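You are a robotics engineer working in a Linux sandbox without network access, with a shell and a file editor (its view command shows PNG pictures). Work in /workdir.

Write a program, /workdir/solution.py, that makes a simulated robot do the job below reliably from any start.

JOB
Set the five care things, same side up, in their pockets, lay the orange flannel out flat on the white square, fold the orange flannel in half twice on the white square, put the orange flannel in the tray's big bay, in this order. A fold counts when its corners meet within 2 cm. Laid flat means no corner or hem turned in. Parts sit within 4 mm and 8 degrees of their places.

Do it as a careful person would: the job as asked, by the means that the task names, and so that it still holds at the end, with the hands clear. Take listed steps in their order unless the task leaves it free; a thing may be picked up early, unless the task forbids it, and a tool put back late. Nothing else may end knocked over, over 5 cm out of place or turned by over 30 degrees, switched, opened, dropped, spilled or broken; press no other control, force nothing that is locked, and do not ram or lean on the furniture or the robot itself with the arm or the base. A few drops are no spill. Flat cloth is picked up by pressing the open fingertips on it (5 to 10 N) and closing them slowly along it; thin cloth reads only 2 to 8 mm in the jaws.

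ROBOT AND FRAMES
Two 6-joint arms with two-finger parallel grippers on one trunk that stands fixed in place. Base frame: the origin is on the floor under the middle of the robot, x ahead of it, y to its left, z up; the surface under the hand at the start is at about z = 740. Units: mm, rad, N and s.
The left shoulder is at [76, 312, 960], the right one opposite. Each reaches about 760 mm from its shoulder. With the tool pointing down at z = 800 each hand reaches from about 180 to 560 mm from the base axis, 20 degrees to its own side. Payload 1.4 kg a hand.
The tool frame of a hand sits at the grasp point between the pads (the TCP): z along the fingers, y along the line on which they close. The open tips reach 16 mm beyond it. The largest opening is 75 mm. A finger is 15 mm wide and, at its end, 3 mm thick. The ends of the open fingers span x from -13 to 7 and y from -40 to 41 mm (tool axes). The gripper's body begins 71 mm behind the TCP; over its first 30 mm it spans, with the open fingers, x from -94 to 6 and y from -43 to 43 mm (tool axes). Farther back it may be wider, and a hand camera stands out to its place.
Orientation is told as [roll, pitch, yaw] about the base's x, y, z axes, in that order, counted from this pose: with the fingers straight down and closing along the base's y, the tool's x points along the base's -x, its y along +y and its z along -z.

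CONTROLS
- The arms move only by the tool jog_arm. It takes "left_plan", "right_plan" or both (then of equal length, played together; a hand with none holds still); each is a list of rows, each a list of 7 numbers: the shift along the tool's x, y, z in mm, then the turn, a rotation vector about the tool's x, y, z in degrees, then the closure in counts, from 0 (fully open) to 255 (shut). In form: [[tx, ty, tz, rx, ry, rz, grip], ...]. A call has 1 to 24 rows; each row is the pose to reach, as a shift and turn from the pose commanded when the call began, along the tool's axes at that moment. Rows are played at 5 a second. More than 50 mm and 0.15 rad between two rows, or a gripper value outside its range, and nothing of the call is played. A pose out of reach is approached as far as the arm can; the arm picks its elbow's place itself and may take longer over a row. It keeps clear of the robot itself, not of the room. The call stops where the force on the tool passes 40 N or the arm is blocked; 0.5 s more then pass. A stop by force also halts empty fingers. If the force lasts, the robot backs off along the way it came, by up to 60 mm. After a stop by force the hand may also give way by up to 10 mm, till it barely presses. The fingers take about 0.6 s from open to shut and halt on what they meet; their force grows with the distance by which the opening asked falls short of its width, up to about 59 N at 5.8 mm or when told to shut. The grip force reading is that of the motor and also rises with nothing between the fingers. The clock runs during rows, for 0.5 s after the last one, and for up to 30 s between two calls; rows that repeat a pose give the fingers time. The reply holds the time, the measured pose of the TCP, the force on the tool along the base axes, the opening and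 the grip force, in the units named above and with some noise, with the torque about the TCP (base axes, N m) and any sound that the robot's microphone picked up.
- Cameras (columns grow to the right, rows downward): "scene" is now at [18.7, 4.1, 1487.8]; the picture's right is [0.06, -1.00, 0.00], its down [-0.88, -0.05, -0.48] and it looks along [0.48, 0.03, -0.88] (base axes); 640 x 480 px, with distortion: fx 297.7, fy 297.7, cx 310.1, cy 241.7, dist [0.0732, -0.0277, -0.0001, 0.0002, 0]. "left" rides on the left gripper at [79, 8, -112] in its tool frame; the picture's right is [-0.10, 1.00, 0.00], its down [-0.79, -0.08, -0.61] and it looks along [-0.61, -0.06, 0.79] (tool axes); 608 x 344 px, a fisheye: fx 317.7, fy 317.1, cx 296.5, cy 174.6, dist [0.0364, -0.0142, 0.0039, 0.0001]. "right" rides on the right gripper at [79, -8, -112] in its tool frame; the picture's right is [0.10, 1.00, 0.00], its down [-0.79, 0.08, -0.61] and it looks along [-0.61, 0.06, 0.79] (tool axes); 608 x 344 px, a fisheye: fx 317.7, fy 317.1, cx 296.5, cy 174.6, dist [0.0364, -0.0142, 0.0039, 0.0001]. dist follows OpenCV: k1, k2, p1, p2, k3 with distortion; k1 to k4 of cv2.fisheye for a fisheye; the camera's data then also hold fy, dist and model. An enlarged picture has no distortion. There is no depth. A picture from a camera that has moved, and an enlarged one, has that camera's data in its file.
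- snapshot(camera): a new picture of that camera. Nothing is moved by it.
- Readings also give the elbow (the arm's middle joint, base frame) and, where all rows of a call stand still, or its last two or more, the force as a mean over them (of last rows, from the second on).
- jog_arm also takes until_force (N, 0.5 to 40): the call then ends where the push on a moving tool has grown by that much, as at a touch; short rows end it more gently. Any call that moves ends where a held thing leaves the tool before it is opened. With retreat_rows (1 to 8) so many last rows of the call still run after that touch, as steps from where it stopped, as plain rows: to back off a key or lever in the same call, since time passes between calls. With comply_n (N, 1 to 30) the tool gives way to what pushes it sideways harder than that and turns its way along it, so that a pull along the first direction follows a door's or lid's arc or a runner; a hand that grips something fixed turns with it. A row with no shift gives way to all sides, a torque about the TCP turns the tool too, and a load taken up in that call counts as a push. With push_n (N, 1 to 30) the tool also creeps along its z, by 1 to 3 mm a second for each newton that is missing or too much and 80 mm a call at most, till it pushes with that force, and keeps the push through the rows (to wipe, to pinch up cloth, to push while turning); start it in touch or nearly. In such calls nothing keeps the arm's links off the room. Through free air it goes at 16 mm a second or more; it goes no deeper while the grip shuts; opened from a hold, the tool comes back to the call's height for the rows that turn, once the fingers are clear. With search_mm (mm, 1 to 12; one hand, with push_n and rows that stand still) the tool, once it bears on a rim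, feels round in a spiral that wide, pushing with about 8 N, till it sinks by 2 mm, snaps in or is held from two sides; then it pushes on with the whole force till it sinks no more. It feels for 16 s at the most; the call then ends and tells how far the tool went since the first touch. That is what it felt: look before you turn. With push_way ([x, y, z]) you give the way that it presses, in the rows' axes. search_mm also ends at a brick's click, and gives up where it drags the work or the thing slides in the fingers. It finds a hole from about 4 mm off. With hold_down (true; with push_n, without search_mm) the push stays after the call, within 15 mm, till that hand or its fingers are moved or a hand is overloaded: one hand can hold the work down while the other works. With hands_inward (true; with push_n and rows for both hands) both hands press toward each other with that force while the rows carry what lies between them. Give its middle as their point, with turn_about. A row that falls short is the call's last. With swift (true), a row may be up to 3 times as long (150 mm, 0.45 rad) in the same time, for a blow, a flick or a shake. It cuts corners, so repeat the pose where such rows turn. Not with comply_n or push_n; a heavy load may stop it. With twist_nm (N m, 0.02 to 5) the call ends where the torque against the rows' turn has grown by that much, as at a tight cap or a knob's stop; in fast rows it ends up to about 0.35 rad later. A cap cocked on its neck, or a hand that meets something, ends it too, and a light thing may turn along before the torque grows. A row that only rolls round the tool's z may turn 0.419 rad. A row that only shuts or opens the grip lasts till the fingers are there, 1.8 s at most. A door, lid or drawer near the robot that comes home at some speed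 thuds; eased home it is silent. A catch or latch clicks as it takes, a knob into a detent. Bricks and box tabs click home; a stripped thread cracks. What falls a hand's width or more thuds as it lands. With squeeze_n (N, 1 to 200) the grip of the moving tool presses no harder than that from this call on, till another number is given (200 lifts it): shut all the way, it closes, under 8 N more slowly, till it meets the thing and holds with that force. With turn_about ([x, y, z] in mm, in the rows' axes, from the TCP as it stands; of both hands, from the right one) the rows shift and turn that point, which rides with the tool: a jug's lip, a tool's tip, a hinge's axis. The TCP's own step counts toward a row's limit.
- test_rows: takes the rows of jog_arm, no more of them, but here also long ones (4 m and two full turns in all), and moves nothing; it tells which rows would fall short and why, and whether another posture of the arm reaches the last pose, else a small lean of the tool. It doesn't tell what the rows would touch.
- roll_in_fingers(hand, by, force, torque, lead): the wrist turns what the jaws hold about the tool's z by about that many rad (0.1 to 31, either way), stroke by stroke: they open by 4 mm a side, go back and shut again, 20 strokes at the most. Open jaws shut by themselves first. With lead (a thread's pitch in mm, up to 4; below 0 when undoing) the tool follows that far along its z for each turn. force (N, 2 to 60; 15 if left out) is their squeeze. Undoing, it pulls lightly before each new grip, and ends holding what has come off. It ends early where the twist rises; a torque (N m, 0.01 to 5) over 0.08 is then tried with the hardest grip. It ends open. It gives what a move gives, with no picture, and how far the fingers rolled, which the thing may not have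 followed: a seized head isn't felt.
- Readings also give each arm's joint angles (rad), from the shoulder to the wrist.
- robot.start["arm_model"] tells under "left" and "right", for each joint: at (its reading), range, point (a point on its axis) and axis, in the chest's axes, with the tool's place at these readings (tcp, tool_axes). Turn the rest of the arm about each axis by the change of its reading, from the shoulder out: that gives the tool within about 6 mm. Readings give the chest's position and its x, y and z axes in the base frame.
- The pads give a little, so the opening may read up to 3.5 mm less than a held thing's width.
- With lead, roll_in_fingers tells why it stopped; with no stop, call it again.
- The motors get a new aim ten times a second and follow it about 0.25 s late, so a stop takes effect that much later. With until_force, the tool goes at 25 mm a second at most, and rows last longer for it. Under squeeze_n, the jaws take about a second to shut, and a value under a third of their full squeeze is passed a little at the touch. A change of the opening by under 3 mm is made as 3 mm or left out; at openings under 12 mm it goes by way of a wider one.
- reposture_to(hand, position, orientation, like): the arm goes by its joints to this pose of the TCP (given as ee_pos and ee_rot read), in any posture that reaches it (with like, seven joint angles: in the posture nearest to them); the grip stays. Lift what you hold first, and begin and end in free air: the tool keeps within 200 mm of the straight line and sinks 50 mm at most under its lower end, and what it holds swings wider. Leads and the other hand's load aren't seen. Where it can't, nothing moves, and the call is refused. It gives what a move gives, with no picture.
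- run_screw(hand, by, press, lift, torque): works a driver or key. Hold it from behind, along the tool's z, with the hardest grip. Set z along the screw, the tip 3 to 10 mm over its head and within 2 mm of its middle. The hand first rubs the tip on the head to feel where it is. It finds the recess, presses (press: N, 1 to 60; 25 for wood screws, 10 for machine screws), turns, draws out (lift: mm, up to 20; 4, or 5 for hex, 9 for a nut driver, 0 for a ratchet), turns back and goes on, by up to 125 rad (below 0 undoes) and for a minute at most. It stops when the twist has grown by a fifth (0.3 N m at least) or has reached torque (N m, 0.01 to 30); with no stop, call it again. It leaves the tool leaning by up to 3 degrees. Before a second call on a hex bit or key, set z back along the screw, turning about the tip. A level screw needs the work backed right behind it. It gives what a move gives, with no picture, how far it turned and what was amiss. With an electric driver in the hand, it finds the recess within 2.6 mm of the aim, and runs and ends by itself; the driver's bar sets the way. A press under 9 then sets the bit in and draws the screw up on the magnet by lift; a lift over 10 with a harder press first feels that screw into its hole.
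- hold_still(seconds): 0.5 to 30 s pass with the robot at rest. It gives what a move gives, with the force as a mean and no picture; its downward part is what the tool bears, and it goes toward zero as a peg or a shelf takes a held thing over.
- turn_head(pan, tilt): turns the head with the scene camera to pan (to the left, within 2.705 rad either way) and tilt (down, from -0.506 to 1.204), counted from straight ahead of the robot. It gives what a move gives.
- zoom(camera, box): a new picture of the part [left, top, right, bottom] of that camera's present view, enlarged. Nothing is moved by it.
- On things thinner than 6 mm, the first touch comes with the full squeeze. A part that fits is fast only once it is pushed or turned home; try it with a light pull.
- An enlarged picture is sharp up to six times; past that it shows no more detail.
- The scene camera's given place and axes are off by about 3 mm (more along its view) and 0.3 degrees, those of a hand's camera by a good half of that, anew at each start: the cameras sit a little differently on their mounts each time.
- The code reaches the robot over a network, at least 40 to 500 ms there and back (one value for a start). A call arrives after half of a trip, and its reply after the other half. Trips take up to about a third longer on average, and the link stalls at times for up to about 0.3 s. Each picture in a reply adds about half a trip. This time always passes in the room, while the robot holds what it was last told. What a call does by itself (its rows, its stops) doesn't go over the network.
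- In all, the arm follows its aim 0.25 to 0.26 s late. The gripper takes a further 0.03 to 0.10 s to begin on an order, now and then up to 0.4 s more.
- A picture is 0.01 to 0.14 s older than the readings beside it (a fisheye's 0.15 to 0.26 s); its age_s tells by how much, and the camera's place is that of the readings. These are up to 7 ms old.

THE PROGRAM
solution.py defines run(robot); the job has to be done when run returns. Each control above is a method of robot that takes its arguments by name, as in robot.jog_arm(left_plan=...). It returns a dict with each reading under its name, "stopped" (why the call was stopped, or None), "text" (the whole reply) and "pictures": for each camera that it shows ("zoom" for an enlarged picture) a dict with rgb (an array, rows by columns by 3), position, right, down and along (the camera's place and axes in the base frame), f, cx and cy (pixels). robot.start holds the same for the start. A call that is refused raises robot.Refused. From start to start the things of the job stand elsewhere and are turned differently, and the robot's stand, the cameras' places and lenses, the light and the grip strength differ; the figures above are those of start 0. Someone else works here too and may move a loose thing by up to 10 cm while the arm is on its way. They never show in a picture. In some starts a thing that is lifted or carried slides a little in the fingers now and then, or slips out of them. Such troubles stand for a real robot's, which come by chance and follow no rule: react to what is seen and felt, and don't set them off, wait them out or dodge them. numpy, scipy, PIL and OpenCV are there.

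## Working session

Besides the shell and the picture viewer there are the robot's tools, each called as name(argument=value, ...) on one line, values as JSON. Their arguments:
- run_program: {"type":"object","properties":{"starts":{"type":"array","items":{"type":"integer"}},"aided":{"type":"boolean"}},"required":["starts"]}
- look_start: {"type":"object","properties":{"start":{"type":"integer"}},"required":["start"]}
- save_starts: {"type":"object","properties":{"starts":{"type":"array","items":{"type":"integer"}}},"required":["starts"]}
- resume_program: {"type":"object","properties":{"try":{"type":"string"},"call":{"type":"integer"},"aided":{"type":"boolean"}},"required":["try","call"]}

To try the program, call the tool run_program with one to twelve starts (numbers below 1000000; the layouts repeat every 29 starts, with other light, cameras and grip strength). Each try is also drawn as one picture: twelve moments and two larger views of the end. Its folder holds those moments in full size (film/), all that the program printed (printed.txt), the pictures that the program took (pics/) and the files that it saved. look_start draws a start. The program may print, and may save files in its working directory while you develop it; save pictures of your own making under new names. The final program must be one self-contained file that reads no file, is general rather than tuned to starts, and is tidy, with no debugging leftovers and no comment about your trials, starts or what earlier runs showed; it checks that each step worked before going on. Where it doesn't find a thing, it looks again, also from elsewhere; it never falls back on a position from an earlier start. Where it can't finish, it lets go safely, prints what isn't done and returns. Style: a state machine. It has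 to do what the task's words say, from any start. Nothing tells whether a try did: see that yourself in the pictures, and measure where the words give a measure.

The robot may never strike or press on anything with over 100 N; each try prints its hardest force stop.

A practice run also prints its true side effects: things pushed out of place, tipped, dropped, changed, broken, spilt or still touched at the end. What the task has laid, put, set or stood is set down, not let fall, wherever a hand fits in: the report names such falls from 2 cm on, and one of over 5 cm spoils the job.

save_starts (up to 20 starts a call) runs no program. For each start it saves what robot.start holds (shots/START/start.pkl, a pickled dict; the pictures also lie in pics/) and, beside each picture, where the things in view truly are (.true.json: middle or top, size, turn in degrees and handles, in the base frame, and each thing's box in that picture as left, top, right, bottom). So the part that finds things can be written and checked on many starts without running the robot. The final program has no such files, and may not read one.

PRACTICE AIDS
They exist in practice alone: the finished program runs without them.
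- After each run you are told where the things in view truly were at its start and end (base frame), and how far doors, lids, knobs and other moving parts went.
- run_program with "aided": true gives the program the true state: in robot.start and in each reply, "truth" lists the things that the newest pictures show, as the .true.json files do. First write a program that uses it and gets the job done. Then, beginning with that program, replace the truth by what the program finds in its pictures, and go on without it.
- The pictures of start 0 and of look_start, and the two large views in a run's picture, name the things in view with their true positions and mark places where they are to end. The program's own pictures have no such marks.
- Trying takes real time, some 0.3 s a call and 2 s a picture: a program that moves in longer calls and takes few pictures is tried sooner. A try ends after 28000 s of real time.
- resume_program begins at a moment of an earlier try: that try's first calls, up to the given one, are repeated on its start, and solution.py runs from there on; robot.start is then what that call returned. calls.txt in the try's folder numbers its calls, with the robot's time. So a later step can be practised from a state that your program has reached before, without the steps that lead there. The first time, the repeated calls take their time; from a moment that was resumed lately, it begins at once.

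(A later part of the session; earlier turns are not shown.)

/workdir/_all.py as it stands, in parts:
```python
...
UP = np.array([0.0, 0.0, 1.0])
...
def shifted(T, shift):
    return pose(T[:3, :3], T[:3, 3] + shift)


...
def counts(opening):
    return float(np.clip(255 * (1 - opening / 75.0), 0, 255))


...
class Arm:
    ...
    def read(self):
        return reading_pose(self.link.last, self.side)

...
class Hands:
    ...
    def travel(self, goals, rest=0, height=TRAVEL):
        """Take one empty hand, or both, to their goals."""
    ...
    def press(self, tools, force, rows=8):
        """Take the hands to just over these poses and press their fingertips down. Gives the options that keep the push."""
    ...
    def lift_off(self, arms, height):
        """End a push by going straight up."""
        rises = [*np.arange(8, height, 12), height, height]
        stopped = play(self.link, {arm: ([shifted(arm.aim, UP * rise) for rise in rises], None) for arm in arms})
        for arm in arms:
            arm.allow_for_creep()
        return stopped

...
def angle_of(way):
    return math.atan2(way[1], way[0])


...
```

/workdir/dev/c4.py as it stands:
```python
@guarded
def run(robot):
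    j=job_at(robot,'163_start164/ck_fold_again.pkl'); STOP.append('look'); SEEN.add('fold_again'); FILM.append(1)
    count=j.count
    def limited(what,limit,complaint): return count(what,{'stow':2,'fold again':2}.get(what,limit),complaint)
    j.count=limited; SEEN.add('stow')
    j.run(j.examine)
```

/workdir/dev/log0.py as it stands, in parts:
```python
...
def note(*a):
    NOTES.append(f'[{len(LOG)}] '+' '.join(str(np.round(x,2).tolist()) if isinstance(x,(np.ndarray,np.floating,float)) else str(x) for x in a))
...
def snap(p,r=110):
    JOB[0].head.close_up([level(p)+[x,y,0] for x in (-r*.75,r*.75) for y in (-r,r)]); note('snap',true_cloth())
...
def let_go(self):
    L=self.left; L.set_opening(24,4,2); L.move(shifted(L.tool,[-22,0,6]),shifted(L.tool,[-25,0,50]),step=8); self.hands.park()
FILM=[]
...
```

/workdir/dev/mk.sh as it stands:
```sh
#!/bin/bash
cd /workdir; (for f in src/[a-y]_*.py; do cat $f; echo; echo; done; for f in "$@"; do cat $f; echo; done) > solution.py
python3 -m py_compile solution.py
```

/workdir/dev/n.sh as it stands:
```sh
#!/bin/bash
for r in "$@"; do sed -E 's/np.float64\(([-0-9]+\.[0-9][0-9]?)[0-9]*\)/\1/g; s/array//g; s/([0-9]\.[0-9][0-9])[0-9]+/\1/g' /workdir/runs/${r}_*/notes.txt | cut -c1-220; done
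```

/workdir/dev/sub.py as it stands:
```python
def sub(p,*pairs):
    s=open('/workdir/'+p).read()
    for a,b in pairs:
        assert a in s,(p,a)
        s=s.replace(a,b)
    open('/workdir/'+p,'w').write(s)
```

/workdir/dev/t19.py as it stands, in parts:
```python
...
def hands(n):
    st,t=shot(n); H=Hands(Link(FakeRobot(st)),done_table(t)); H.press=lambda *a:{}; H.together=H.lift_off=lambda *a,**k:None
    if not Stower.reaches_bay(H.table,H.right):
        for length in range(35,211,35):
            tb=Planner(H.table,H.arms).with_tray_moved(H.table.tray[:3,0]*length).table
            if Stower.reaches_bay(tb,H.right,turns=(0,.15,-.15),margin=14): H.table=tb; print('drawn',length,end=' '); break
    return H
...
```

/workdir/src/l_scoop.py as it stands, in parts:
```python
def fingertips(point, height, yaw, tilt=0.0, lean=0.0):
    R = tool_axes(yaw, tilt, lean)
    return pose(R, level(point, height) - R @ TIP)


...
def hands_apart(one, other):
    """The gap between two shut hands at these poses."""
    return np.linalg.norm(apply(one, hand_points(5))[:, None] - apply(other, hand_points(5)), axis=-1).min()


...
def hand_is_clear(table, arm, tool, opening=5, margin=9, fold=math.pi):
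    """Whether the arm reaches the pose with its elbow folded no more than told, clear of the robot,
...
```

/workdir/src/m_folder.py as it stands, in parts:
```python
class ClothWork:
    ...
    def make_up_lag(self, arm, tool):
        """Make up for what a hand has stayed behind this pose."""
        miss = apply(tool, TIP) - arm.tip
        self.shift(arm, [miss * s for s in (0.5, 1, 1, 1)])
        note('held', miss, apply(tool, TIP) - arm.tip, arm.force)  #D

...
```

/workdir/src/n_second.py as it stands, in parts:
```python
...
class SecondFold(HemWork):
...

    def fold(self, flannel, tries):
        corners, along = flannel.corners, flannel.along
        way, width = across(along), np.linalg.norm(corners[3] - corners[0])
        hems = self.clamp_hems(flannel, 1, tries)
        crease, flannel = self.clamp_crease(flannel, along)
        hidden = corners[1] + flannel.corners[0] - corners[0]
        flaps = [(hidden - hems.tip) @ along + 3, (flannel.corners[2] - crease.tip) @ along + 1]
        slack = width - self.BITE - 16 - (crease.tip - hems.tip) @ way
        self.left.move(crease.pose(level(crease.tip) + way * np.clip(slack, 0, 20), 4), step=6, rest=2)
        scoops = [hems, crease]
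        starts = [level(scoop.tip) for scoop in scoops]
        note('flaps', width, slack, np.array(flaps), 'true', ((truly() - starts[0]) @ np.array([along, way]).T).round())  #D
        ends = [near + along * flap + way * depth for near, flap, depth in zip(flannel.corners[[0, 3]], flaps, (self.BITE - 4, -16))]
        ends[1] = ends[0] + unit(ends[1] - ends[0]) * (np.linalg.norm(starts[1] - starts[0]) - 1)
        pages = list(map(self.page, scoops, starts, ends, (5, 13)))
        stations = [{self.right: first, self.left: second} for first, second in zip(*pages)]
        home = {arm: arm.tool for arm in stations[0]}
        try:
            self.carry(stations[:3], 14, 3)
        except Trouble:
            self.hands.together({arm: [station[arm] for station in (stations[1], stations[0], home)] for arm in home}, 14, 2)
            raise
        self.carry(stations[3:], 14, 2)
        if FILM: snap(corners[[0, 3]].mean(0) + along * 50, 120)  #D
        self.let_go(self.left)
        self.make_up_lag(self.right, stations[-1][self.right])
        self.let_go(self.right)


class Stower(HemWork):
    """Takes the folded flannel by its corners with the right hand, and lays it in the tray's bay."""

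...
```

```bash
cd /workdir && sed -n 1,125p src/m_folder.py && cat src/i_hands.py && dev/n.sh 166 | sed -n 1,70p
```

```text
class ClothWork:
    """What all steps with the flannel have in common."""

    def __init__(self, hands, head):
        self.hands, self.head, self.table = hands, head, hands.table
        self.left, self.right = hands.arms
        square = self.table.square
        yaw, middle = wrap(yaw_of(square), math.pi / 2), square[:3, 3]
        self.place = flat_pose(*(middle[:2] + np.clip([380, 130] - middle[:2], -14, 14)), yaw)

    def look(self):
        """The flannel from above."""
        rough = Flannel(self.head.overview(), 4.0)
        low, high = rough.outline.min(0) - 25, rough.outline.max(0) + 25
        flannel = Flannel(self.head.close_up([level([x, y]) for x in (low[0], high[0]) for y in (low[1], high[1])]))
        note('flannel', flannel.corners[:, :2].round(), [round(flannel.slack(p)) for p in ([0,1],[1,2],[2,3],[3,0],[0,2],[1,3])], round(flannel.area ** 0.5), true_cloth())  #D
        return flannel

    def clear(self, arm, tool):
        return hand_is_clear(self.table, arm, tool)

    def overhang(self, flannel):
        """How far the flannel sticks out of the square."""
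        return np.abs(apply(inverse(self.table.square), flannel.corners)[:, :2]).max() - SQUARE_OUTER / 2

    def carry(self, stations, step, rest):
        """Take the held flannel through the stations, each a pose for every hand that holds it."""
        stopped = self.hands.together({arm: [station[arm] for station in stations] for arm in stations[0]}, step, rest)
        for arm in stations[0]:
            if not 1.0 < arm.opening < 12:
                raise Trouble(f"the flannel is not in the {arm.side} hand")
        if stopped:
            raise Trouble(stopped)

    @staticmethod
    def shift(arm, shifts, grips=None):
        """Take a hand through these shifts from its present aim; gives why it was stopped, if it was."""
        return arm.play([arm.within_limits(shifted(arm.aim, shift)) for shift in shifts], grips)

    def make_up_lag(self, arm, tool):
        """Make up for what a hand has stayed behind this pose."""
        miss = apply(tool, TIP) - arm.tip
        self.shift(arm, [miss * s for s in (0.5, 1, 1, 1)])
        note('held', miss, apply(tool, TIP) - arm.tip, arm.force)  #D

    def let_go(self, arm):
        """Open the jaws, raise the hand till it is seen to come off what lies beneath, and draw the fingers out."""
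        for _ in range(3):
            gaps = np.maximum([8, 13, 17, 17, 17], arm.opening)
            if not self.shift(arm, [UP * (gap - arm.opening) * 0.8 for gap in gaps], [counts(gap) for gap in gaps]):
                break
        height = arm.tip[2]
        for _ in range(8):
            self.shift(arm, [UP * 4.5] * 2)
            note('raised', arm.side, arm.tip[2] - height, arm.tip, arm.force)  #D
            if arm.tip[2] > height + 1.5:
                break
        self.shift(arm, [UP * max(0, back - 32) - arm.aim[:3, 2] * back for back in (7, 14, 22, 32, 44)])
        if FILM: snap(arm.tip + arm.tool[:3, 2] * 60, 120)  #D

    def give_up(self):
        """Set down whatever the hands hold and take them away."""
        holding = [arm for arm in self.hands.arms if arm.grip > 250 and arm.opening > 1.0]
        drops = {arm: max(0.0, min(arm.tip[2] - TABLE - 14, self.table.clearance(apply(arm.tool, hand_points(5)), "cloth") - 10))
                 for arm in holding}
        if holding:
            play(self.hands.link, {arm: ([arm.within_limits(shifted(arm.aim, -UP * drop * s)) for s in np.linspace(0.1, 1, 10)], None)
                                   for arm, drop in drops.items()})
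        for arm in self.hands.arms:
            if arm.tip[2] < TABLE + 40 or arm in holding:
                self.let_go(arm)

    def stroke(self, arm, start, end, other=None):
        """The plainest way to draw the flannel from one point to another with the fingertips, clear of the other
        hand's stroke; None if there is none."""
        options = itertools.product((0, 0.4, -0.4, 0.9, -0.9, 1.4, -1.4), np.arange(-0.3, 0.8, 0.1))
        for roll, tilt in sorted(options, key=lambda option: abs(option[0]) / 3 + abs(option[1])):
            yaw = arm.bearing((start + end) / 2) + roll
            if all(self.clear(arm, fingertips(point, height, yaw, tilt)) for point in (start, end) for height in (0, 50)):
                drag = Drag(arm, fingertips(start, 0, yaw, tilt), end - start, 5.0)
                if other is None or min(hands_apart(shifted(drag.tool, drag.shift * s), shifted(other.tool, other.shift * s))
                                        for s in (0, 1)) > 50:
                    return drag
        return None

    def swings(self, arm, points, turn):
        """The ways in which a hand can draw the flannel through the points while it turns with it, the plainest first."""
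        shares = np.linspace(-0.5, 0.5, len(points))
        options = itertools.product(np.arange(-1.0, 1.1, 0.25), np.arange(0, 0.85, 0.1))
        for roll, tilt in sorted(options, key=lambda option: abs(option[0]) / 4 + option[1]):
            yaws = arm.bearing(points.mean(0)) + roll + 0.8 * turn * shares
            tools = [fingertips(point, 0, yaw, tilt) for point, yaw in zip(points, yaws)]
            if all(self.clear(arm, tool) for tool in [*tools, shifted(tools[0], UP * 50), shifted(tools[-1], UP * 50)]):
                yield tools

    def swing_plan(self, holds, middle, place, turn, stretch):
        """For each hand the poses that turn the flannel, held at two points, and take its middle to the place; or None."""
        ways = []
        for arm, hold in zip(self.hands.arms, holds):
            points = [middle + (place - middle) * s + rot_z(turn * s) @ (hold - middle + unit(hold - middle) * stretch * s)
                      for s in np.linspace(0, 1, 6)]
            ways.append([(rank, tools, np.array([arm_line(arm, tool) for tool in tools]))
                         for rank, tools in enumerate(self.swings(arm, np.array(points), turn))])
        for (i, first, one), (k, second, other) in sorted(itertools.product(*ways), key=lambda pair: pair[0][0] + pair[1][0]):
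            if np.linalg.norm(one[:, None] - other[:, :, None], axis=-1).min() > 98 and min(map(hands_apart, first, second)) > 42:
                note('swing', i, k, first[0][2, 2], second[0][2, 2], place)  #D
                return {self.left: first, self.right: second}
        return None

    def swing(self, holds, middle, places, turn, stretch):
        """Press on the flannel with the fingertips of both hands and draw it round, to the first place that they reach."""
        ways = next(filter(None, (self.swing_plan(holds, middle, place, turn, stretch) for place in places)), None)
        if ways is None:
            raise Trouble("the flannel is out of reach")
        self.left.grip = self.right.grip = counts(5)
        self.draw_along(ways, 5)

    def draw_along(self, ways, force):
        """Press the fingertips on the flannel and take them through these poses."""
        push = self.hands.press({arm: way[0] for arm, way in ways.items()}, force, 12)
        self.hands.together({arm: [shifted(tool, UP * (arm.tip[2] - TABLE)) for tool in way[1:]] for arm, way in ways.items()}, 8, 3, **push)
        self.hands.lift_off(ways, 55)


class Spreader(ClothWork):
class Hands:
    """Moves of the two arms over the table, and what they learn from their own cameras."""

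    TRAVEL = 85.0

    def __init__(self, link, table):
        self.link, self.table = link, table
        self.left, self.right = self.arms = [Arm(link, "left"), Arm(link, "right")]

    @staticmethod
    def parking(arm):
        return pose(tool_axes(arm.sign * 0.6), [225, arm.sign * 565, TABLE + 215])

    @staticmethod
    def lowest(arm, T):
        return apply(T, hand_points(arm.opening))[:, 2].min() - TABLE

    def raised(self, arm, T, height):
        """The pose lifted till no part of the hand is below the height, and drawn in if that is out of reach."""
        lift = UP * max(0.0, height - self.lowest(arm, T))
        inward = unit([*(arm.kin.foot - T[:2, 3]), 0])
        for draw in (0, 15, 30, 50, 80, 120):
            for pitch in (0, 0.15, 0.3, 0.5):
                goal = arm.within_limits(nudged(T, [*(lift + inward * draw), *(np.cross(UP, inward) * pitch)]), 0.16)
                if arm.easy_joints(goal, 0.4) is not None:
                    return goal
        return T

    def way_to(self, arm, goal, height=TRAVEL):
        """Poses that lead the empty hand up, across and down to the goal."""
        here = arm.tool
        first, last = self.raised(arm, here, height), self.raised(arm, goal, height)
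        a, b = arm.need_joints(first), arm.need_joints(last)
        across = [arm.true_pose(a + (b - a) * s) for s in np.linspace(0, 1, 2 + int(np.abs(b - a).max() / 0.3))[1:-1]]
        return [first] + [self.raised(arm, T, height) for T in across] + [last, goal]

    def travel(self, goals, rest=0, height=TRAVEL):
        """Take one empty hand, or both, to their goals."""
        plans = {}
        for arm, goal in goals.items():
            *way, end = self.way_to(arm, goal, height)
            path = arm.path(way, 45)
            plans[arm] = (arm.poses(path + arm.path([end], 20, after=path[-1])), None)
        stopped = play(self.link, {arm: (poses + poses[-1:] * rest, None) for arm, (poses, _) in plans.items()})
        if stopped:
            raise Trouble(stopped)

    def park(self, *arms):
        """Take the hands aside, the one that is farther out first."""
        for arm in sorted(arms or self.arms, key=lambda arm: -arm.tip[0]):
            if np.linalg.norm(arm.tool[:3, 3] - self.parking(arm)[:3, 3]) > 40:
                self.travel({arm: self.parking(arm)}, 1)
                if arm.adrift:
                    arm.renew_aim()

    @staticmethod
    def back_off(arm, length):
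        """Draw the fingers back along themselves, and a little up."""
        arm.play([shifted(arm.aim, (UP * 10 - arm.aim[:3, 2] * length) * s) for s in np.linspace(0.25, 1, 4)])

    def together(self, ways, step, rest=0, **options):
        """Move the hands through their goals in step with each other; gives the reason for a stop, if any."""
        count = max(math.ceil(len(arm.path(way, step)) / len(way)) for arm, way in ways.items())
        plans = {arm: arm.poses(arm.path(way, step, count)) for arm, way in ways.items()}
        return play(self.link, {arm: (poses + poses[-1:] * rest, None) for arm, poses in plans.items()}, **options)

    def press(self, tools, force, rows=8):
        """Take the hands to just over these poses and press their fingertips down. Gives the options that keep the push."""
        for arm in sorted(tools, key=lambda arm: tools[arm][0, 3]):
            above = shifted(tools[arm], UP * 12)
            if np.linalg.norm(apply(above, HAND_BODY) - apply(arm.tool, HAND_BODY), axis=1).max() > 75:
                self.travel({arm: above}, 3)
            elif arm.move(above, step=15, rest=3):
                raise Trouble(f"the {arm.side} hand has met something")
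        options = dict(push_n=force, push_way=[0, 0, 1] if len(tools) > 1 else [*tools][0].down())
        for _ in range(3):
            aims = {arm: shifted(arm.aim, (tool[:3, 3] - arm.tool[:3, 3]) * [0.8, 0.8, 0]) for arm, tool in tools.items()}
            heights = {arm: arm.tip[2] for arm in tools}
            stopped = play(self.link, {arm: ([aim] * rows, None) for arm, aim in aims.items()}, **options)
            note('pressed', stopped, *[(arm.tip - apply(tool, TIP), arm.force) for arm, tool in tools.items()])  #D
            if stopped:
                raise Trouble(stopped)
            if all(arm.force[2] > 0.6 * force or arm.tip[2] > heights[arm] - 1 for arm in tools):
                break
        return options

    def draw(self, drags, force):
        """Press with the fingertips of one hand or of both, draw them along the table and lift them."""
        for drag in drags:
            drag.arm.grip = counts(drag.opening)
        options = self.press({drag.arm: drag.tool for drag in drags}, force)
        ends = {drag.arm: shifted(drag.tool, drag.shift + UP * (drag.arm.tool[2, 3] - drag.tool[2, 3])) for drag in drags}
        stopped = self.together({arm: [end] for arm, end in ends.items()}, 8, 3, **options)
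        note('drawn', stopped, *[(arm.tool[:3, 3] - end[:3, 3], arm.force) for arm, end in ends.items()])  #D
        self.lift_off(ends, 55)

    def lift_off(self, arms, height):
        """End a push by going straight up."""
        rises = [*np.arange(8, height, 12), height, height]
        stopped = play(self.link, {arm: ([shifted(arm.aim, UP * rise) for rise in rises], None) for arm in arms})
        for arm in arms:
            arm.allow_for_creep()
        return stopped

    def shove(self, drag):
        """Lower the fingertips behind something, push it along the table and take them away."""
        arm, above = drag.arm, shifted(drag.tool, UP * 30)
        arm.grip = counts(drag.opening)
        self.travel({arm: above})
        arm.settle(above, drag.tool, 3.0, 2)
        view = arm.picture()
        if drag.thing is None:
            self.sight_tray(arm, view)
        elif spot_thing(view, drag.thing.kind, drag.thing.T, 0.02)[1] < 0.3:
            raise Trouble(f"the {drag.thing.kind.name} is not where it was")
        arm.glide(above, drag.tool, until_force=8)
        note('behind', arm.tool[:3, 3] - drag.tool[:3, 3], self.link.last['stopped'])  #D
        if arm.tool[2, 3] - drag.tool[2, 3] < 7:
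            arm.move(shifted(drag.tool, drag.shift), step=8, rest=3, lead=arm.offset, until_force=18 if drag.thing else 32)
        note('shoved', arm.tool[:3, 3] - drag.tool[:3, 3] - drag.shift, self.link.last['stopped'], arm.force)  #D
        back = -unit(drag.shift) * 9
        arm.play([shifted(arm.aim, back + UP * h) for h in (0, 0, 12, 30)])

    def sight_tray(self, arm, view):
        camera = self.sight(arm, view, Edges())
        if camera is None:
            raise Trouble("the tray is not where it was")
        return camera

    def sight(self, arm, view, tape=TAPE, rough=False):
        """Measure the camera's pose against the tray and the square, and learn from it.
        Gives the measured pose, or None if too little of them was matched."""
        table = self.table
        hidden = hide_things(view, table.things, 12 if rough else 5)
        hidden |= cloth_mask(view, 4)

        def model(_, camera):
            return tape.moved(table.square) + tray_edges(table.tray, camera).moved(table.tray)

        def camera(x):
            return nudged(view.T, x, view.tool[:3, 3])

        spread = np.array([8, 8, 8, 0.06, 0.06, 0.06]) * (1 if rough else 0.4)
        reaches = (20, 16, 12) * rough + (10, 7, 5, 4, 3, 2, 1.5, 1, 1)
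        x, info, share, count = fit_edges([(view, model, hidden)], lambda x, _: (np.eye(4), camera(x)), np.zeros(6),
                                          lambda x: x / spread, reaches)
        note('sight', arm.side, x[:3], np.degrees(x[3:]), share, count)  #D
        if share < (0.55 if len(tape) else 0.4) or count < 60:
            return None
        measured = camera(x)
        arm.learn(view, measured, info)
        arm.place(view)
        return measured

    def calibrate(self, arm):
        """Look at the tray and the square from several postures, to learn the arm's errors."""
        square, tray = self.table.square[:3, 3], self.table.tray[:3, 3]
        own, other = (square, tray) if arm is self.left else (tray, square)
        middle = (2 * square + tray) / 3 if arm is self.left else (2 * square + tray) / 3 - [60, 0, 0]
        stations = [(own, 0, 0, 170), (own, -1.0, 0, 120), (own, 1.0, 0.1, 120), (own, 0.2, 0.45, 100),
                    (middle, 0.9 * arm.sign, 0, 110), (middle, -0.5 * arm.sign, 0.3, 110), (own, -0.3, -0.1, 150),
                    (own, 0.5, 0.2, 190), (own, -0.5, 0.2, 140)]
        for target, roll, tilt, height in stations:
            heading = arm.bearing(target) + roll
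            goal = pose(tool_axes(heading, tilt), target + rot_z(heading) @ [-70 - 150 * tilt, 0, height])
            inward = unit([*(arm.kin.foot - goal[:2, 3]), 0])
            goals = [shifted(goal, inward * d) for d in range(0, 200, 25)]
            goal = next((T for T in goals if arm.comfortable(T) and T[0, 3] > 230), None)
            if goal is not None and len(arm.sightings) < 6:
                self.travel({arm: goal}, 4, 100)
                self.sight(arm, arm.picture(), rough=len(arm.sightings) < 3)
        self.park(arm)
        if len(arm.sightings) < 3:
            raise Trouble(f"the {arm.side} hand's camera does not find the tray or the square")
[0] resumed 163_start164/ck_fold_again.pkl 0.0
[0] STATE examine 603.1
[2] flannel [[317.0, 37.0], [441.0, 31.0], [441.0, 285.0], [316.0, 294.0]] [128, -2, 127, -5, 79, 65] 177 TRUE1 gaps [-2, -4] [1, -2] at [[441.0, 37.0, 741.0], [437.0, 293.0, 741.0]]
[2] STATE fold_again 603.1
[2] swing 0 1 -1.0 -0.92 [392.0, 211.23, 740.0]
[6] pressed None (([-0.34, -0.68  , -1.78]), ([-0.64,  0.  ,  3.58])) (([-1.88,  1.30, 10.48]), ([ 0.06, -0.87,  5.94]))
[9] STATE examine 630.2
[16] flannel [[269.0, 158.0], [521.0, 145.0], [532.0, 266.0], [278.0, 282.0]] [0, 130, -2, 127, 72, 78] 179 TRUE1 gaps [-2, 2] [-3, -2] at [[264.0, 160.0, 741.0], [522.0, 149.0, 741.0]]
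[16] STATE fold_again 643.7
[19] sight left [0.75, -2.39, 2.61] [-0.13, 0.13, -0.14] 0.71 465
[21] pressed None (([-0.98, -0.31 ,  2.08]), ([-1.55,  0.04,  1.96]))
[21] borne [-1.55, 0.04, 1.96] [0.02, -0.11, 0.04]
[22] borne [-3.4, 0.6, 7.9] [0.01, -0.22, 0.03]
[23] borne [-4.3, 1.8, 10.2] [-0.02, -0.31, 0.1]
[24] borne [-5.1, 1.8, 11.4] [-0.01, -0.31, 0.08]
[25] borne [-5.1, 2.0, 13.8] [-0.01, -0.41, 0.04]
[27] gathered 47.9 [483.8, 168.48, 739.54] [3.5, 2.5, 12.1] None
[30] pressed None (([-1.28,  0.80,  8.89]), ([-2.44, -2.01,  3.46]))
[31] opening 9.0 8.73 [-14.0, -14.0, 0.5, 1.0, 2.0, 2.0, 2.0, 2.5, 3.0, 4.5, 7.0, 10.5, 7.5, 5.5, 2.0, 0.0, -0.5, -0.5, -1.0] 27.19
[32] slid None 8.95 1.3 -1.42 [-2.21, -3.08, 3.0]
[33] slid None 8.95 1.01 -3.03 [-1.13, -5.14, 4.3]
[33] borne [2.33, 1.68, 11.83] [-0.07, 0.2, -0.01]
[34] borne [0.8, 0.0, 12.3] [-0.06, 0.15, 0.0]
[35] borne [0.1, 0.5, 12.9] [0.0, 0.18, -0.01]
[36] borne [1.2, 0.8, 14.5] [-0.02, 0.21, -0.07]
[37] gathered 59.9 [483.84, 168.54, 739.25] [-4.4, 2.2, 15.5] None
[38] slid None 8.95 -0.85 -0.73 [-2.76, -7.07, 4.67]
[41] slid None 8.95 3.6 6.14 [-5.53, -2.56, 3.55]
[42] bite 26.0
[44] shut right 2.5 53.1 None
[47] flannel [[282.0, 150.0], [536.0, 171.0], [544.0, 277.0], [284.0, 276.0]] [-3, 145, -8, 126, 65, 84] 177 TRUE1 gaps [-2, 2] [3, -10] at [[278.0, 152.0, 741.0], [525.0, 167.0, 751.0]]
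[49] pressed None (([-0.77, -0.73 , -3.27]), ([-2.92, -0.89,  2.3 ]))
[50] slid None -2.88 0.08 -1.59 [1.01, 3.78, 1.72]
[52] shut left 2.5 53.3 None
[53] flaps 125.13 9.07 [42.44, 19.13] true [[-217.0, -47.0], [-219.0, -45.0], [32.0, -28.0], [29.0, -18.0]]
[53] page right 0.15 0.0 0
[53] page right 0.0 0.0 0
[53] page left 0.0 0.1 0
[53] page left 0.2 0.9 0.2
[57] snap TRUE2 max 28 rel [-3, 2] [15, 7] [13, 17] at [279.0, 151.0, 741.0]
[59] raised left 4.02 [305.78, 243.13, 766.65] [0.5, -0.4, -2.2]
[61] snap TRUE2 max 28 rel [-3, 2] [15, 7] [13, 17] at [279.0, 151.0, 741.0]
[62] held [0.63, -7.68, -3.85] [-1.43, -2.31, -3.5] [-0.58, 0.69, 3.92]
[64] raised right 0.41 [325.6, 170.49, 763.98] [0.3, 0.3, -0.9]
[65] raised right 1.11 [324.59, 167.54, 764.69] [0.6, 2.1, -1.4]
[66] raised right 5.14 [324.6, 166.68, 768.71] [0.5, 0.8, -1.3]
[68] snap TRUE2 max 23 rel [-3, 1] [16, -11] [4, 9] at [281.0, 139.0, 741.0]
[68] STATE examine 735.0
[75] flannel [[282.0, 138.0], [410.0, 145.0], [375.0, 268.0], [277.0, 262.0]] [124, 124, 154, 127, 196, 179] 124 TRUE2 max 23 rel [-3, 1] [16, -11] [4, 9] at [281.0, 139.0, 741.0]
[75] STATE stow 750.2
[76] tray [459.96, -111.21] 172.99 0.9
[78] pressed None (([-2.30, -0.35,  3.23]), ([0.62, 0.26, 7.77]))
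[80] STATE examine 765.8
[84] flannel [[364.0, 169.0], [491.0, 169.0], [467.0, 294.0], [366.0, 294.0]] [125, 125, 151, 127, 195, 179] 125 TRUE2 max 32 rel [-3, 1] [25, -14] [13, 5] at [361.0, 172.0, 741.0]
[84] STATE stow 769.7
[85] tray [459.96, -111.21] 172.98 0.9
[85] tow -0.8 12
[88] sight left [0.11, 0.19, 1.65] [0.09, -0.25, 0.09] 0.75 511
[90] pressed None (([-0.54,  0.07,  3.46 ]), ([-0.88,  0.51,  2.5 ]))
[90] borne [-0.88, 0.51, 2.5] [0.06, 0.04, -0.02]
[91] borne [-2.5, 1.3, 10.5] [0.01, 0.02, 0.03]
[92] borne [-3.9, 3.4, 11.3] [0.03, -0.11, 0.06]
[93] borne [-2.4, 3.7, 14.9] [0.07, -0.15, 0.06]
[94] gathered 47.9 [415.51, 185.88, 742.13] [-3.9, 2.2, 10.7] None
[97] pressed None (([-1.64,  0.47, 10.51]), ([-2.01, -3.31,  3.79]))
[98] opening 12.0 8.09 [-1.5, -1.0, 0.0, 1.5, 3.0, 2.0, 2.0, 2.0, 2.5, 2.5, 4.0, 6.5, 9.5, 7.5, 3.0, 2.0, 1.5, 1.5, 4.5] 34.72
[99] slid None 10.3 -0.14 -2.17 [-0.89, -3.24, 2.88]
[100] slid None 10.3 -0.67 -3.33 [-0.72, -6.35, 4.49]
[100] borne [-1.46, 3.03, 12.11] [-0.01, 0.06, -0.01]
[101] borne [-2.3, 2.6, 12.0] [-0.02, 0.04, -0.02]
```

```bash
cd /workdir && cat src/l_scoop.py src/k_flannel.py && cat dev/main.py dev/log0.py
```

```text
def fingertips(point, height, yaw, tilt=0.0, lean=0.0):
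    R = tool_axes(yaw, tilt, lean)
    return pose(R, level(point, height) - R @ TIP)


def lower_tip(arm):
    tips = apply(arm.tool, TIP + np.outer([-0.5, 0.5], [0, arm.opening, 0]))
    return tips[tips[:, 2].argmin()]


def hands_apart(one, other):
    """The gap between two shut hands at these poses."""
    return np.linalg.norm(apply(one, hand_points(5))[:, None] - apply(other, hand_points(5)), axis=-1).min()


def arm_line(arm, tool):
    """Points along the middle of the arm's two long links, when the hand is at a pose within its reach."""
    shoulder, elbow, wrist = arm.kin.chain(arm.easy_joints(tool, 0.0))[1][1:4]
    return np.vstack([np.linspace(shoulder, elbow, 8), np.linspace(elbow, wrist, 12)])


def hand_is_clear(table, arm, tool, opening=5, margin=9, fold=math.pi):
    """Whether the arm reaches the pose with its elbow folded no more than told, clear of the robot,
    and with the hand clear of all but the table and the flannel."""
    q = arm.easy_joints(tool, 0.52)
    if q is None or q[2] > fold or np.linalg.norm(np.maximum(arm.kin.chain(q)[1][3, ::2] - [PLATFORM_EDGE, PLATFORM_TOP], 0)) < 58:
        return False
    points = np.maximum(apply(tool, hand_points(opening, 46)), [0, -np.inf, TABLE + BAY_FLOOR + margin + 1])
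    return table.clearance(points, "cloth") > margin


def orange_at(view, points):
    """At which of the points of a grid a hand's camera sees the flannel."""
    colours = tints(view)
    return from_above(view, np.float32(colours[..., 0] - colours[..., 1]), points) > 0.9


class Scoop:
    """A hand that holds the flannel's edge flat, with one finger under it and one on it.

    heading: the way the fingers point, with the hand's camera toward the robot's middle;
    dip: how steeply they point down with the jaws open. As the jaws shut, they must point down more."""

    GAPE, FINGER = 58.0, 2.85

    def __init__(self, arm, heading, dip=0.33):
        self.arm, self.heading, self.side, self.dip = arm, heading, arm.sign, dip
        self.way, self.floor, self.place = toward(heading), 0.0, None

    @classmethod
    def find(cls, table, arm, point, way):
        """A scoop that can slide under the flannel's edge at the point, as near as may be along the way; or None."""
        places = ((-20, 0, 0, cls.GAPE), (-20, 0, 30, cls.GAPE), (22, 10, 0, cls.GAPE), (22, -10, 0, cls.GAPE), (22, 0, 2, 3))
        options = itertools.product((0.33, 0.38, 0.45, 0.53, 0.62, 0.72), (0, 0.1, -0.1, 0.2, -0.2, 0.3, -0.3))
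        for dip, turn in sorted(options, key=lambda option: option[0] + abs(option[1]) / 2):
            scoop = cls(arm, angle_of(way) + turn, dip)
            if all(hand_is_clear(table, arm, scoop.pose(point + scoop.way * depth + across(way) * aside, height, opening=gap), gap)
                   for depth, aside, height, gap in places):
                return scoop
        return None

    @classmethod
    def awkwardness(cls, table, arm, point, way):
        """How far the best scoop at a point has to dip and turn."""
        scoop = cls.find(table, arm, point, way)
        return scoop.dip + abs(scoop.heading - angle_of(way)) / 2 if scoop else math.inf

    def pose(self, point, height, dip=None, opening=3.0, turn=0.0):
        """The tool's pose with the lower fingertip over the point."""
        heading, dip = self.heading + turn, dip or self.dip + 0.18 * (1 - opening / self.GAPE)
        return fingertips(point + toward(heading) * math.sin(dip) * opening / 2, self.floor + height + math.cos(dip) * opening / 2,
                          heading + self.side * math.pi / 2, 0, self.side * (dip - math.pi / 2))

    def rolled(self, point, height, dip, roll, turn):
        """The pose of the shut jaws, rolled about the fingers."""
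        tool = self.pose(point, height, dip, turn=turn)
        R = tool[:3, :3] @ rot_z(roll)
        return pose(R, apply(tool, TIP) - R @ TIP)

    def track(self, table, point, stations, margin):
        """Clear poses of the shut jaws at stations about the point (ahead, to the left, height, best dip); or None.
        Where they have to dip more, they leave room beneath for the flannel's bend."""
        tools = []
        for run, aside, height, best in stations:
            options = (self.pose(point + self.way * run + across(self.way) * aside, height + 18 * max(0.0, dip - best), dip)
                       for dip in sorted(np.arange(0.3, 1.25, 0.1), key=lambda dip: abs(dip - best)))
            tools.append(next((tool for tool in options if hand_is_clear(table, self.arm, tool, 12, margin, 2.84)), None))
            if tools[-1] is None:
                return None
        return tools

    @property
    def tip(self):
        return lower_tip(self.arm)

    def work_jaws(self, opening):
        """Open or close the jaws while the lower finger stays just over the table."""
        arm, gaps = self.arm, np.linspace(self.arm.opening, opening, 9)[[1, 2, 3, 4, 5, 6, 7, 8, 8]]
        heights = np.linspace(self.tip[2] - TABLE - self.floor, 2, 4)[[1, 2] + [3] * 7]
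        tools = [self.pose(level(self.tip), height, opening=max(3.0, gap)) for height, gap in zip(heights, gaps)]
        arm.play([arm.kin.forward(arm.need_joints(tool)) for tool in tools], [counts(gap) for gap in gaps])

    def touch_down(self, hands, point):
        """Set the lower fingertip on the table."""
        self.arm.grip = counts(self.GAPE)
        hands.press({self.arm: self.pose(point, 0, opening=self.GAPE)}, 2)
        self.floor = self.tip[2] - TABLE

    def slide(self, *points):
        """Slide the lower fingertip along the table; gives how far it lags behind the last point."""
        arm = self.arm
        stopped = arm.move(*[self.pose(point, 0, opening=arm.opening) for point in points], step=4, rest=2, push_n=2, push_way=arm.down())
        note('slid', stopped, self.floor, (self.tip - points[-1]) @ self.way, (self.tip - points[-1]) @ across(self.way), arm.force)  #D
        if FILM[2:]: tipshot(arm, 60)  #D
        if stopped:
            raise Trouble(stopped)
        return level(points[-1]) - level(self.tip)

    def enter(self, door, depth):
        """Slide the finger in at a point of the flannel's edge; gives that point as it has to be aimed at."""
        lag = self.slide(door - self.way * 21, door - self.way * 9)
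        self.slide(door + lag - self.way * 5, door + lag + self.way * depth)
        return door + lag

    def opening_in(self, edge, way, reach):
        """The nearest place within reach of a point of the flannel's edge at which that stands well off the table,
        and the height. way: square to the edge and into the flannel."""
        view, edge = self.arm.picture(), level(edge, self.floor - self.FINGER)
        spots, heights, eye = np.arange(-36, 37.0), np.arange(-14, 26, 0.5), view.T[:3, 3]
        for _ in range(3):
            profile = heights[orange_at(view, edge + spots[:, None, None] * across(way) + heights[:, None] * UP).argmax(1)]
            if (profile > heights[0]).sum() < 20:
                raise Trouble("the flannel is not where it was")
            ray = edge + UP * np.percentile(profile[profile > heights[0]], 15) - eye
            edge = edge + way * ((eye + ray * (edge[2] - eye[2]) / ray[2] - edge) @ way)
        room = np.convolve(profile, np.ones(11) / 11, "same")
        best = np.where(np.abs(spots) <= reach, np.minimum(room, 12) - 0.05 * np.abs(spots), -np.inf).argmax()
        note('opening', spots[best], room[best], profile[::4], (edge - self.tip) @ way)  #D
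        return edge + across(way) * spots[best], room[best]

    def bite(self):
        """How far the flannel is seen to cover the lower finger."""
        depths = np.arange(0, 45.0)
        covered = orange_at(self.arm.picture(), self.tip + UP * 1.5 - np.outer(depths, self.arm.tool[:3, 2]))
        note('bite', depths[covered].max(initial=0))  #D
        return depths[covered].max(initial=0)

    def clamp(self, least):
        """Shut the jaws just over the table; gives whether they hold cloth that is at least this thick."""
        for attempt in range(3):
            if attempt:
                self.work_jaws(26)
            self.work_jaws(least + 5)
            self.arm.shut()
            if self.arm.opening < least + 5:
                break
        self.place = level(self.tip)
        return self.arm.opening > least

    def leaves_layer(self):
        """Whether some of the flannel still lies on the table, just beyond where it was clamped."""
        ahead, aside = np.arange(-3, 34, 2.0)[:, None, None], np.arange(-1, 16, 2.0)[:, None]
        orange = orange_at(self.arm.picture(), self.place + ahead * self.way - aside * self.side * across(self.way))
        note('beneath', orange.mean(), self.arm.opening)  #D
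        return orange.mean() > 0.15
def level(point, height=0.0):
    return np.array([point[0], point[1], TABLE + height])


def toward(angle):
    return rot_z(angle)[:, 0]


def angle_of(way):
    return math.atan2(way[1], way[0])


def across(way):
    """The level direction to the left of this one."""
    return np.cross(UP, way)


def enclosed(polygons):
    following = np.roll(polygons, -1, -2)
    return 0.5 * (polygons[..., 0] * following[..., 1] - polygons[..., 1] * following[..., 0]).sum(-1)


class Flannel:
    """The flannel as one picture shows it.

    outline: its edge, laid on the table, and pixels: where that shows;
    corners: the four that span most of it, near right, far right, far left and near left."""

    SIDE = 252.0
    CORNERS = np.array([[-1, -1, 0], [1, -1, 0], [1, 1, 0], [-1, 1, 0]]) / 2

    def __init__(self, view, height=1.5):
        self.view, mask = view, cloth_mask(view)
        contours = cv2.findContours(cv2.morphologyEx(mask, cv2.MORPH_OPEN, np.ones((3, 3))), cv2.RETR_EXTERNAL, cv2.CHAIN_APPROX_NONE)[0]
        contours = sorted((c[:, 0].astype(float) for c in contours if len(c) > 50), key=len, reverse=True)
        if not contours:
            raise Missing("the flannel is not to be seen")
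        colours = tints(view)
        grey = np.uint8((colours[..., 1] < -0.13) & (colours[..., 2] < 0) & (mask == 0)) * 255
        hidden = cv2.morphologyEx(grey, cv2.MORPH_OPEN, np.ones((7, 7))) | getattr(view, "hidden", 0)
        pixels = np.vstack(contours)
        self.seen = view.inside(pixels, 3) & (sample(cv2.dilate(hidden, np.ones((9, 9))), pixels) == 0)
        self.points = view.on_plane(pixels, TABLE + height) - UP * height
        self.outline, self.pixels = self.points[:len(contours[0])], contours[0]
        self.area = abs(enclosed(self.outline))
        self.corners = self.widest_corners()
        self.middle = self.corners.mean(0)

    def widest_corners(self):
        hull = cv2.approxPolyDP(cv2.convexHull(np.float32(self.outline[:, :2])), 0.8, True)[:, 0].astype(float)
        if len(hull) < 4:
            raise Missing("the flannel is not to be seen")
        quads = hull[np.array(list(itertools.combinations(range(len(hull)), 4)))]
        quad = quads[np.abs(enclosed(quads)).argmax()]
        quad = quad if enclosed(quad) > 0 else quad[::-1]
        quad = max((np.roll(quad, i, 0) for i in range(4)), key=lambda q: (q * self.CORNERS[:, :2]).sum())
        return np.array([level(corner) for corner in quad])

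    def corner(self, near, outward, reach=30.0):
        """The corner near a point that sticks out in the given direction; None if it doesn't show."""
        close = np.linalg.norm(self.points - near, axis=1) < reach
        best = np.where(close, self.points @ outward, -np.inf).argmax()
        found = close[best] and self.seen[best] and np.linalg.norm(self.points[best] - near) < reach - 3
        return self.points[best] if found else None

    def reach_from(self, point, way):
        """Where a line from the point along the way meets the outline."""
        offsets = self.outline - point
        near = np.abs(offsets @ across(way)) < 8
        if not near.any():
            raise Trouble("the flannel is not where it was")
        return point + way * (offsets[near] @ way).max()

    @property
    def outward(self):
        """For each corner, the way in which it points."""
        corners = self.corners
        return np.array([unit(unit(corners[i] - corners[i - 1]) + unit(corners[i] - corners[i - 3])) for i in range(4)])

    @property
    def along(self):
        """The way from its near side to its far side."""
        return unit(self.corners[1:3].sum(0) - self.corners[[0, 3]].sum(0))

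    @property
    def turn(self):
        offsets = self.corners - self.middle
        return math.atan2(np.cross(self.CORNERS, offsets)[:, 2].sum(), (self.CORNERS * offsets).sum())

    def slack(self, pair):
        """By how much two corners lie nearer to each other than those of the flat flannel."""
        return np.linalg.norm(np.diff(self.CORNERS[pair], axis=0)) * self.SIDE - np.linalg.norm(np.diff(self.corners[pair], axis=0))

    def is_flat(self, slack):
        """Whether it lies spread out, short of its full size by no more than the slack."""
        pairs = itertools.combinations(range(4), 2)
        return max(self.slack(list(pair)) for pair in pairs) < slack and self.area > (self.SIDE - slack) ** 2

    def is_folded(self, times):
        """Whether it has the size of the flannel folded in half so many times, with the corners on each other."""
        sides = np.linalg.norm(self.corners - np.roll(self.corners, 1, 0), axis=1)
        sides = np.sort(sides) / self.SIDE * [2, 2, times, times]
        return 0.72 < sides.min() and sides.max() < 1.17
run=guarded(run)
import pickle, io
LOG=[]; NOTES=[]
_call=Link.call
def _logged(self,name,**k):
    r=_call(self,name,**k)
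    rec={a:b for a,b in r.items() if a!='pictures'}
    if r.get('pictures'):
        rec['pictures']={c:{a:b for a,b in p.items() if a!='rgb'} for c,p in r['pictures'].items()}
    LOG.append((name,k,rec))
    return r
Link.call=_logged
def note(*a):
    NOTES.append(f'[{len(LOG)}] '+' '.join(str(np.round(x,2).tolist()) if isinstance(x,(np.ndarray,np.floating,float)) else str(x) for x in a))
def dump(robot,extra=None):
    open('notes.txt','w').write('\n'.join(NOTES)+'\n')
    pickle.dump(({a:b for a,b in robot.start.items() if a!='pictures'},LOG,extra),open('log.pkl','wb'))
def guarded(body):
    def run(robot):
        try: body(robot)
        except Exception:
            import traceback; note(traceback.format_exc()); print('EXC')
        finally: dump(robot)
    return run
def truth_of(r,name):
    return [t for t in r['truth'] if name in t['name']]
def last_truth():
    for n,k,r in LOG[::-1]:
        if r.get('truth') and r.get('pictures'): return r['truth']
def true_miss(p):
    t=last_truth()
    if not t: return ''
    key=p.kind.name.split()[-1]; tray=[x for x in t if 'care tray' in x['name']]
    c=[x for x in t if key in x['name'] and 'goal' not in x['name']]
    if not c or not tray: return 'no truth'
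    T=flat_pose(*tray[0]['centre'][:2],math.radians(tray[0]['yaw']))
    m=min((apply(inverse(T),x['centre'])-[*p.leg.pocket,POCKET_FLOOR+p.kind.height/2] for x in c),key=np.linalg.norm)
    return 'TRUE '+str(m.round(1))
def true_cloth():
    t=last_truth(); c=[x for x in t or [] if 'orange' in x['name'] and 'own_corners' in x]
    if not c: return ''
    C=np.array(c[0]['own_corners']); g=lambda i,j:(C[j]-C[i])[:2].round().astype(int).tolist()
    if np.linalg.norm(C[0]-C[2])<90: return f'TRUE2 max {max(np.linalg.norm(a-b) for a in C for b in C):.0f} rel {g(0,1)} {g(0,2)} {g(0,3)} at {C[0].round().tolist()}'
    if np.linalg.norm(C[0]-C[1])<70: return f'TRUE1 gaps {g(0,1)} {g(3,2)} at {C[[0,3]].round().tolist()}'
    return 'TRUE '+str(C[:,:2].round().astype(int).tolist())
JOB=[]; BASE=[0]
def checkpoint(name):
    job=JOB[0]; robot=job.link.robot; job.link.robot=None
    import sys,types
    class P(pickle.Pickler):
        def persistent_id(s,o):
            if isinstance(o,Kind): return ('kind',KINDS.index(o.upright),o.upright.lying.index(o) if o is not o.upright else -1)
        def reducer_override(s,o):
            if type(o).__name__ in globals() and globals()[type(o).__name__] is type(o) and hasattr(o,'__dict__') and type(o).__name__!='Rotation':
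                return (types.SimpleNamespace,(),{**o.__dict__,'_cls':type(o).__name__})
            return NotImplemented
    P(open(f'ck_{name}.pkl','wb')).dump(job); job.link.robot=robot; note('checkpoint',name,BASE[0]+len(LOG))
def resume(robot,path):
    import types
    class U(pickle.Unpickler):
        def persistent_load(s,p): return KINDS[p[1]] if p[2]<0 else KINDS[p[1]].lying[p[2]]
        def find_class(s,m,n): return Box if n=='SimpleNamespace' else super().find_class(m,n)
    class Box:
        def __setstate__(s,d): d=dict(d); c=globals().get(d.pop('_cls')); s.__dict__.update(d); c and setattr(s,'__class__',c)
    job=U(open(path,'rb')).load(); job.link.robot=robot; JOB[:]=[job]; return job
def snap(p,r=110):
    JOB[0].head.close_up([level(p)+[x,y,0] for x in (-r*.75,r*.75) for y in (-r,r)]); note('snap',true_cloth())
def variant(first):
    import glob,os
    return int(os.path.basename(sorted(glob.glob('/workdir/runs/*'))[-1])[:3])-first
def own():
    JOB[0].head.overview()
    return np.array([x for x in last_truth() if 'orange' in x['name'] and 'own_corners' in x][0]['own_corners'])
def tipshot(arm,r=40):
    arm.picture()
def let_go(self):
    L=self.left; L.set_opening(24,4,2); L.move(shifted(L.tool,[-22,0,6]),shifted(L.tool,[-25,0,50]),step=8); self.hands.park()
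FILM=[]
def resume_any(robot,pattern):
    import glob
    p=np.array(list(robot.start['pictures'].values())[0]['position']); best=None
    for path in glob.glob('/workdir/runs/'+pattern):
        j=resume(robot,path); d=np.linalg.norm((inverse(j.head.error)@j.head.wide.T)[:3,3]-p)
        if best is None or d<best[0]: best=(d,path)
    note('resumed',best[1][14:],best[0]); return resume(robot,best[1])
def peek(arm,p,r=80):
    v=arm.picture(); u=v.project(np.array(p)[None])[0]; u=np.clip(u,[r,r],[608-r,344-r])
    JOB[0].link.call('zoom',camera=arm.side,box=[int(u[0]-r),int(u[1]-r),int(u[0]+r),int(u[1]+r)])
def wall(arm,p,along,name,r=60):
    v=arm.picture(); u=v.project(np.array(p)[None]+UP*8)[0]; u=np.clip(u,[r,r],[608-r,344-r])
    z=View(JOB[0].link.call('zoom',camera=arm.side,box=[int(u[0]-r),int(u[1]-r),int(u[0]+r),int(u[1]+r)])['pictures']['zoom'])
    z.T=v.T@inverse(v.read@v.mount)@z.T
    G=p+np.arange(-36,36,.25)[None,:,None]*along+np.arange(26,-10,-.25)[:,None,None]*UP
    im=np.ascontiguousarray(from_above(z,z.rgb,G)); im[104,::20]=255; im[100:108,::40]=255; im[::4,144]=255
    cv2.imwrite(f'w_{name}.png',im[...,::-1])
def truly():
    t=[x for x in last_truth() or [] if 'orange' in x['name'] and 'own_corners' in x]
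    return np.array(t[0]['own_corners']) if t else np.zeros((4,3))
SEEN=set(); STOP=[]
class Halt(Exception): pass
def stage(job,state):
    n=state.__name__
    if n in ('spread','fold_once','fold_again','spin','stow') and n not in SEEN:
        SEEN.add(n); JOB[:]=[job]; keep=(job.retry,job.flannel,job.step); job.retry=job.flannel=job.step=None
        checkpoint(n); job.retry,job.flannel,job.step=keep
    if n in STOP: raise Halt(n)
def job_at(robot,pattern):
    j=resume_any(robot,pattern); j.retry=j.examine; return j
```

```bash
cd /workdir && cat > dev/e1.py <<'EOF'
exec(open('/workdir/dev/sub.py').read())
sub('src/n_second.py',
("""        hidden = corners[1] + flannel.corners[0] - corners[0]
        flaps = [(hidden - hems.tip) @ along + 3, (flannel.corners[2] - crease.tip) @ along + 1]
""","""        flaps = [(corners[1] - hems.tip) @ along + 1, (flannel.corners[2] - crease.tip) @ along + 1]
"""),
("(self.BITE - 4, -16)","(self.BITE - 6, -16)"),
("ends, (5, 13)))","ends, (5, 10)))"),
("""        self.make_up_lag(self.right, stations[-1][self.right])
        self.let_go(self.right)
""","""        self.make_up_lag(self.right, stations[-1][self.right])
        self.hold_down(ends[0] + along * 10 + way * 38, way)
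        if FILM: snap(corners[[0, 3]].mean(0) + along * 50, 120)  #D
        self.let_go(self.right)
        self.hands.lift_off([self.left], 40)
"""),
("""    def fold(self, flannel, tries):
        corners, along = flannel.corners, flannel.along
        way, width""","""    def hold_down(self, point, way):
        \"\"\"Press the left hand's fingertips on the flannel, so that the right hand's fingers don't draw it along.\"\"\"
        tools = (fingertips(point, 0, angle_of(-way) + turn, tilt) for turn in (0, 0.4, 0.8, 1.2) for tilt in (0.4, 0.2, 0.0))
        tool = next((tool for tool in tools if hand_is_clear(self.table, self.left, tool, 30) and hands_apart(tool, self.right.tool) > 22), None)
        note('hold down', tool is not None and tool[:3, 2])  #D
        if tool is not None:
            self.left.grip = counts(30)
            self.hands.travel({self.left: shifted(tool, UP * 30)}, 2)
            self.hands.press({self.left: tool}, 4)

    def fold(self, flannel, tries):
        corners, along = flannel.corners, flannel.along
        way, width"""))
EOF
python3 dev/e1.py && dev/mk.sh dev/log0.py src/z_main.py dev/c4.py
```

```text
(no output)
```

resume_program(try="163_start164", call=315, aided=true)

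```text
start 164: the program ran to its end; ended at 856 s after 132 calls; force stops 0; side effects: none; picture: runs/167_start164/film.png
truly, at the start (base frame, mm): wooden care tray middle [458.0, -107.0, 751.0], turned 173.0 degrees; small wax tin middle [571.0, 559.0, 753.0], turned 170.0 degrees; crepe eraser middle [468.0, -336.0, 754.0], turned 92.0 degrees; small wax tin middle [406.0, -428.0, 753.0], turned -24.0 degrees; cream jar middle [623.0, 393.0, 764.0], turned -155.0 degrees; welt brush middle [371.0, 363.0, 758.0], turned 146.0 degrees; orange flannel middle [502.0, 209.0, 749.0], its own corners [[412.0, 119.0, 741.0], [550.0, 56.0, 743.0], [595.0, 300.0, 741.0], [449.0, 358.0, 741.0]], 57% lying open; white square top [397.0, 180.0, 740.0], turned -90.0 degrees; tray's big bay top [523.0, -115.0, 745.0], turned 173.0 degrees
truly, at the end (base frame, mm): wooden care tray middle [458.0, -108.0, 751.0], turned 173.0 degrees; small wax tin middle [400.0, -33.0, 762.0], turned 101.0 degrees; crepe eraser middle [318.0, -159.0, 763.0], turned 173.0 degrees; small wax tin middle [384.0, -168.0, 762.0], turned 19.0 degrees; cream jar middle [391.0, -99.0, 773.0], turned 143.0 degrees; welt brush middle [329.0, -55.0, 767.0], turned -6.0 degrees; orange flannel middle [517.0, -116.0, 752.0], its own corners [[451.0, -166.0, 746.0], [446.0, -161.0, 751.0], [447.0, -165.0, 756.0], [451.0, -165.0, 758.0]], 27% lying open; white square top [397.0, 180.0, 740.0], turned -90.0 degrees; tray's big bay top [523.0, -116.0, 745.0], turned 173.0 degrees
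EXC
```

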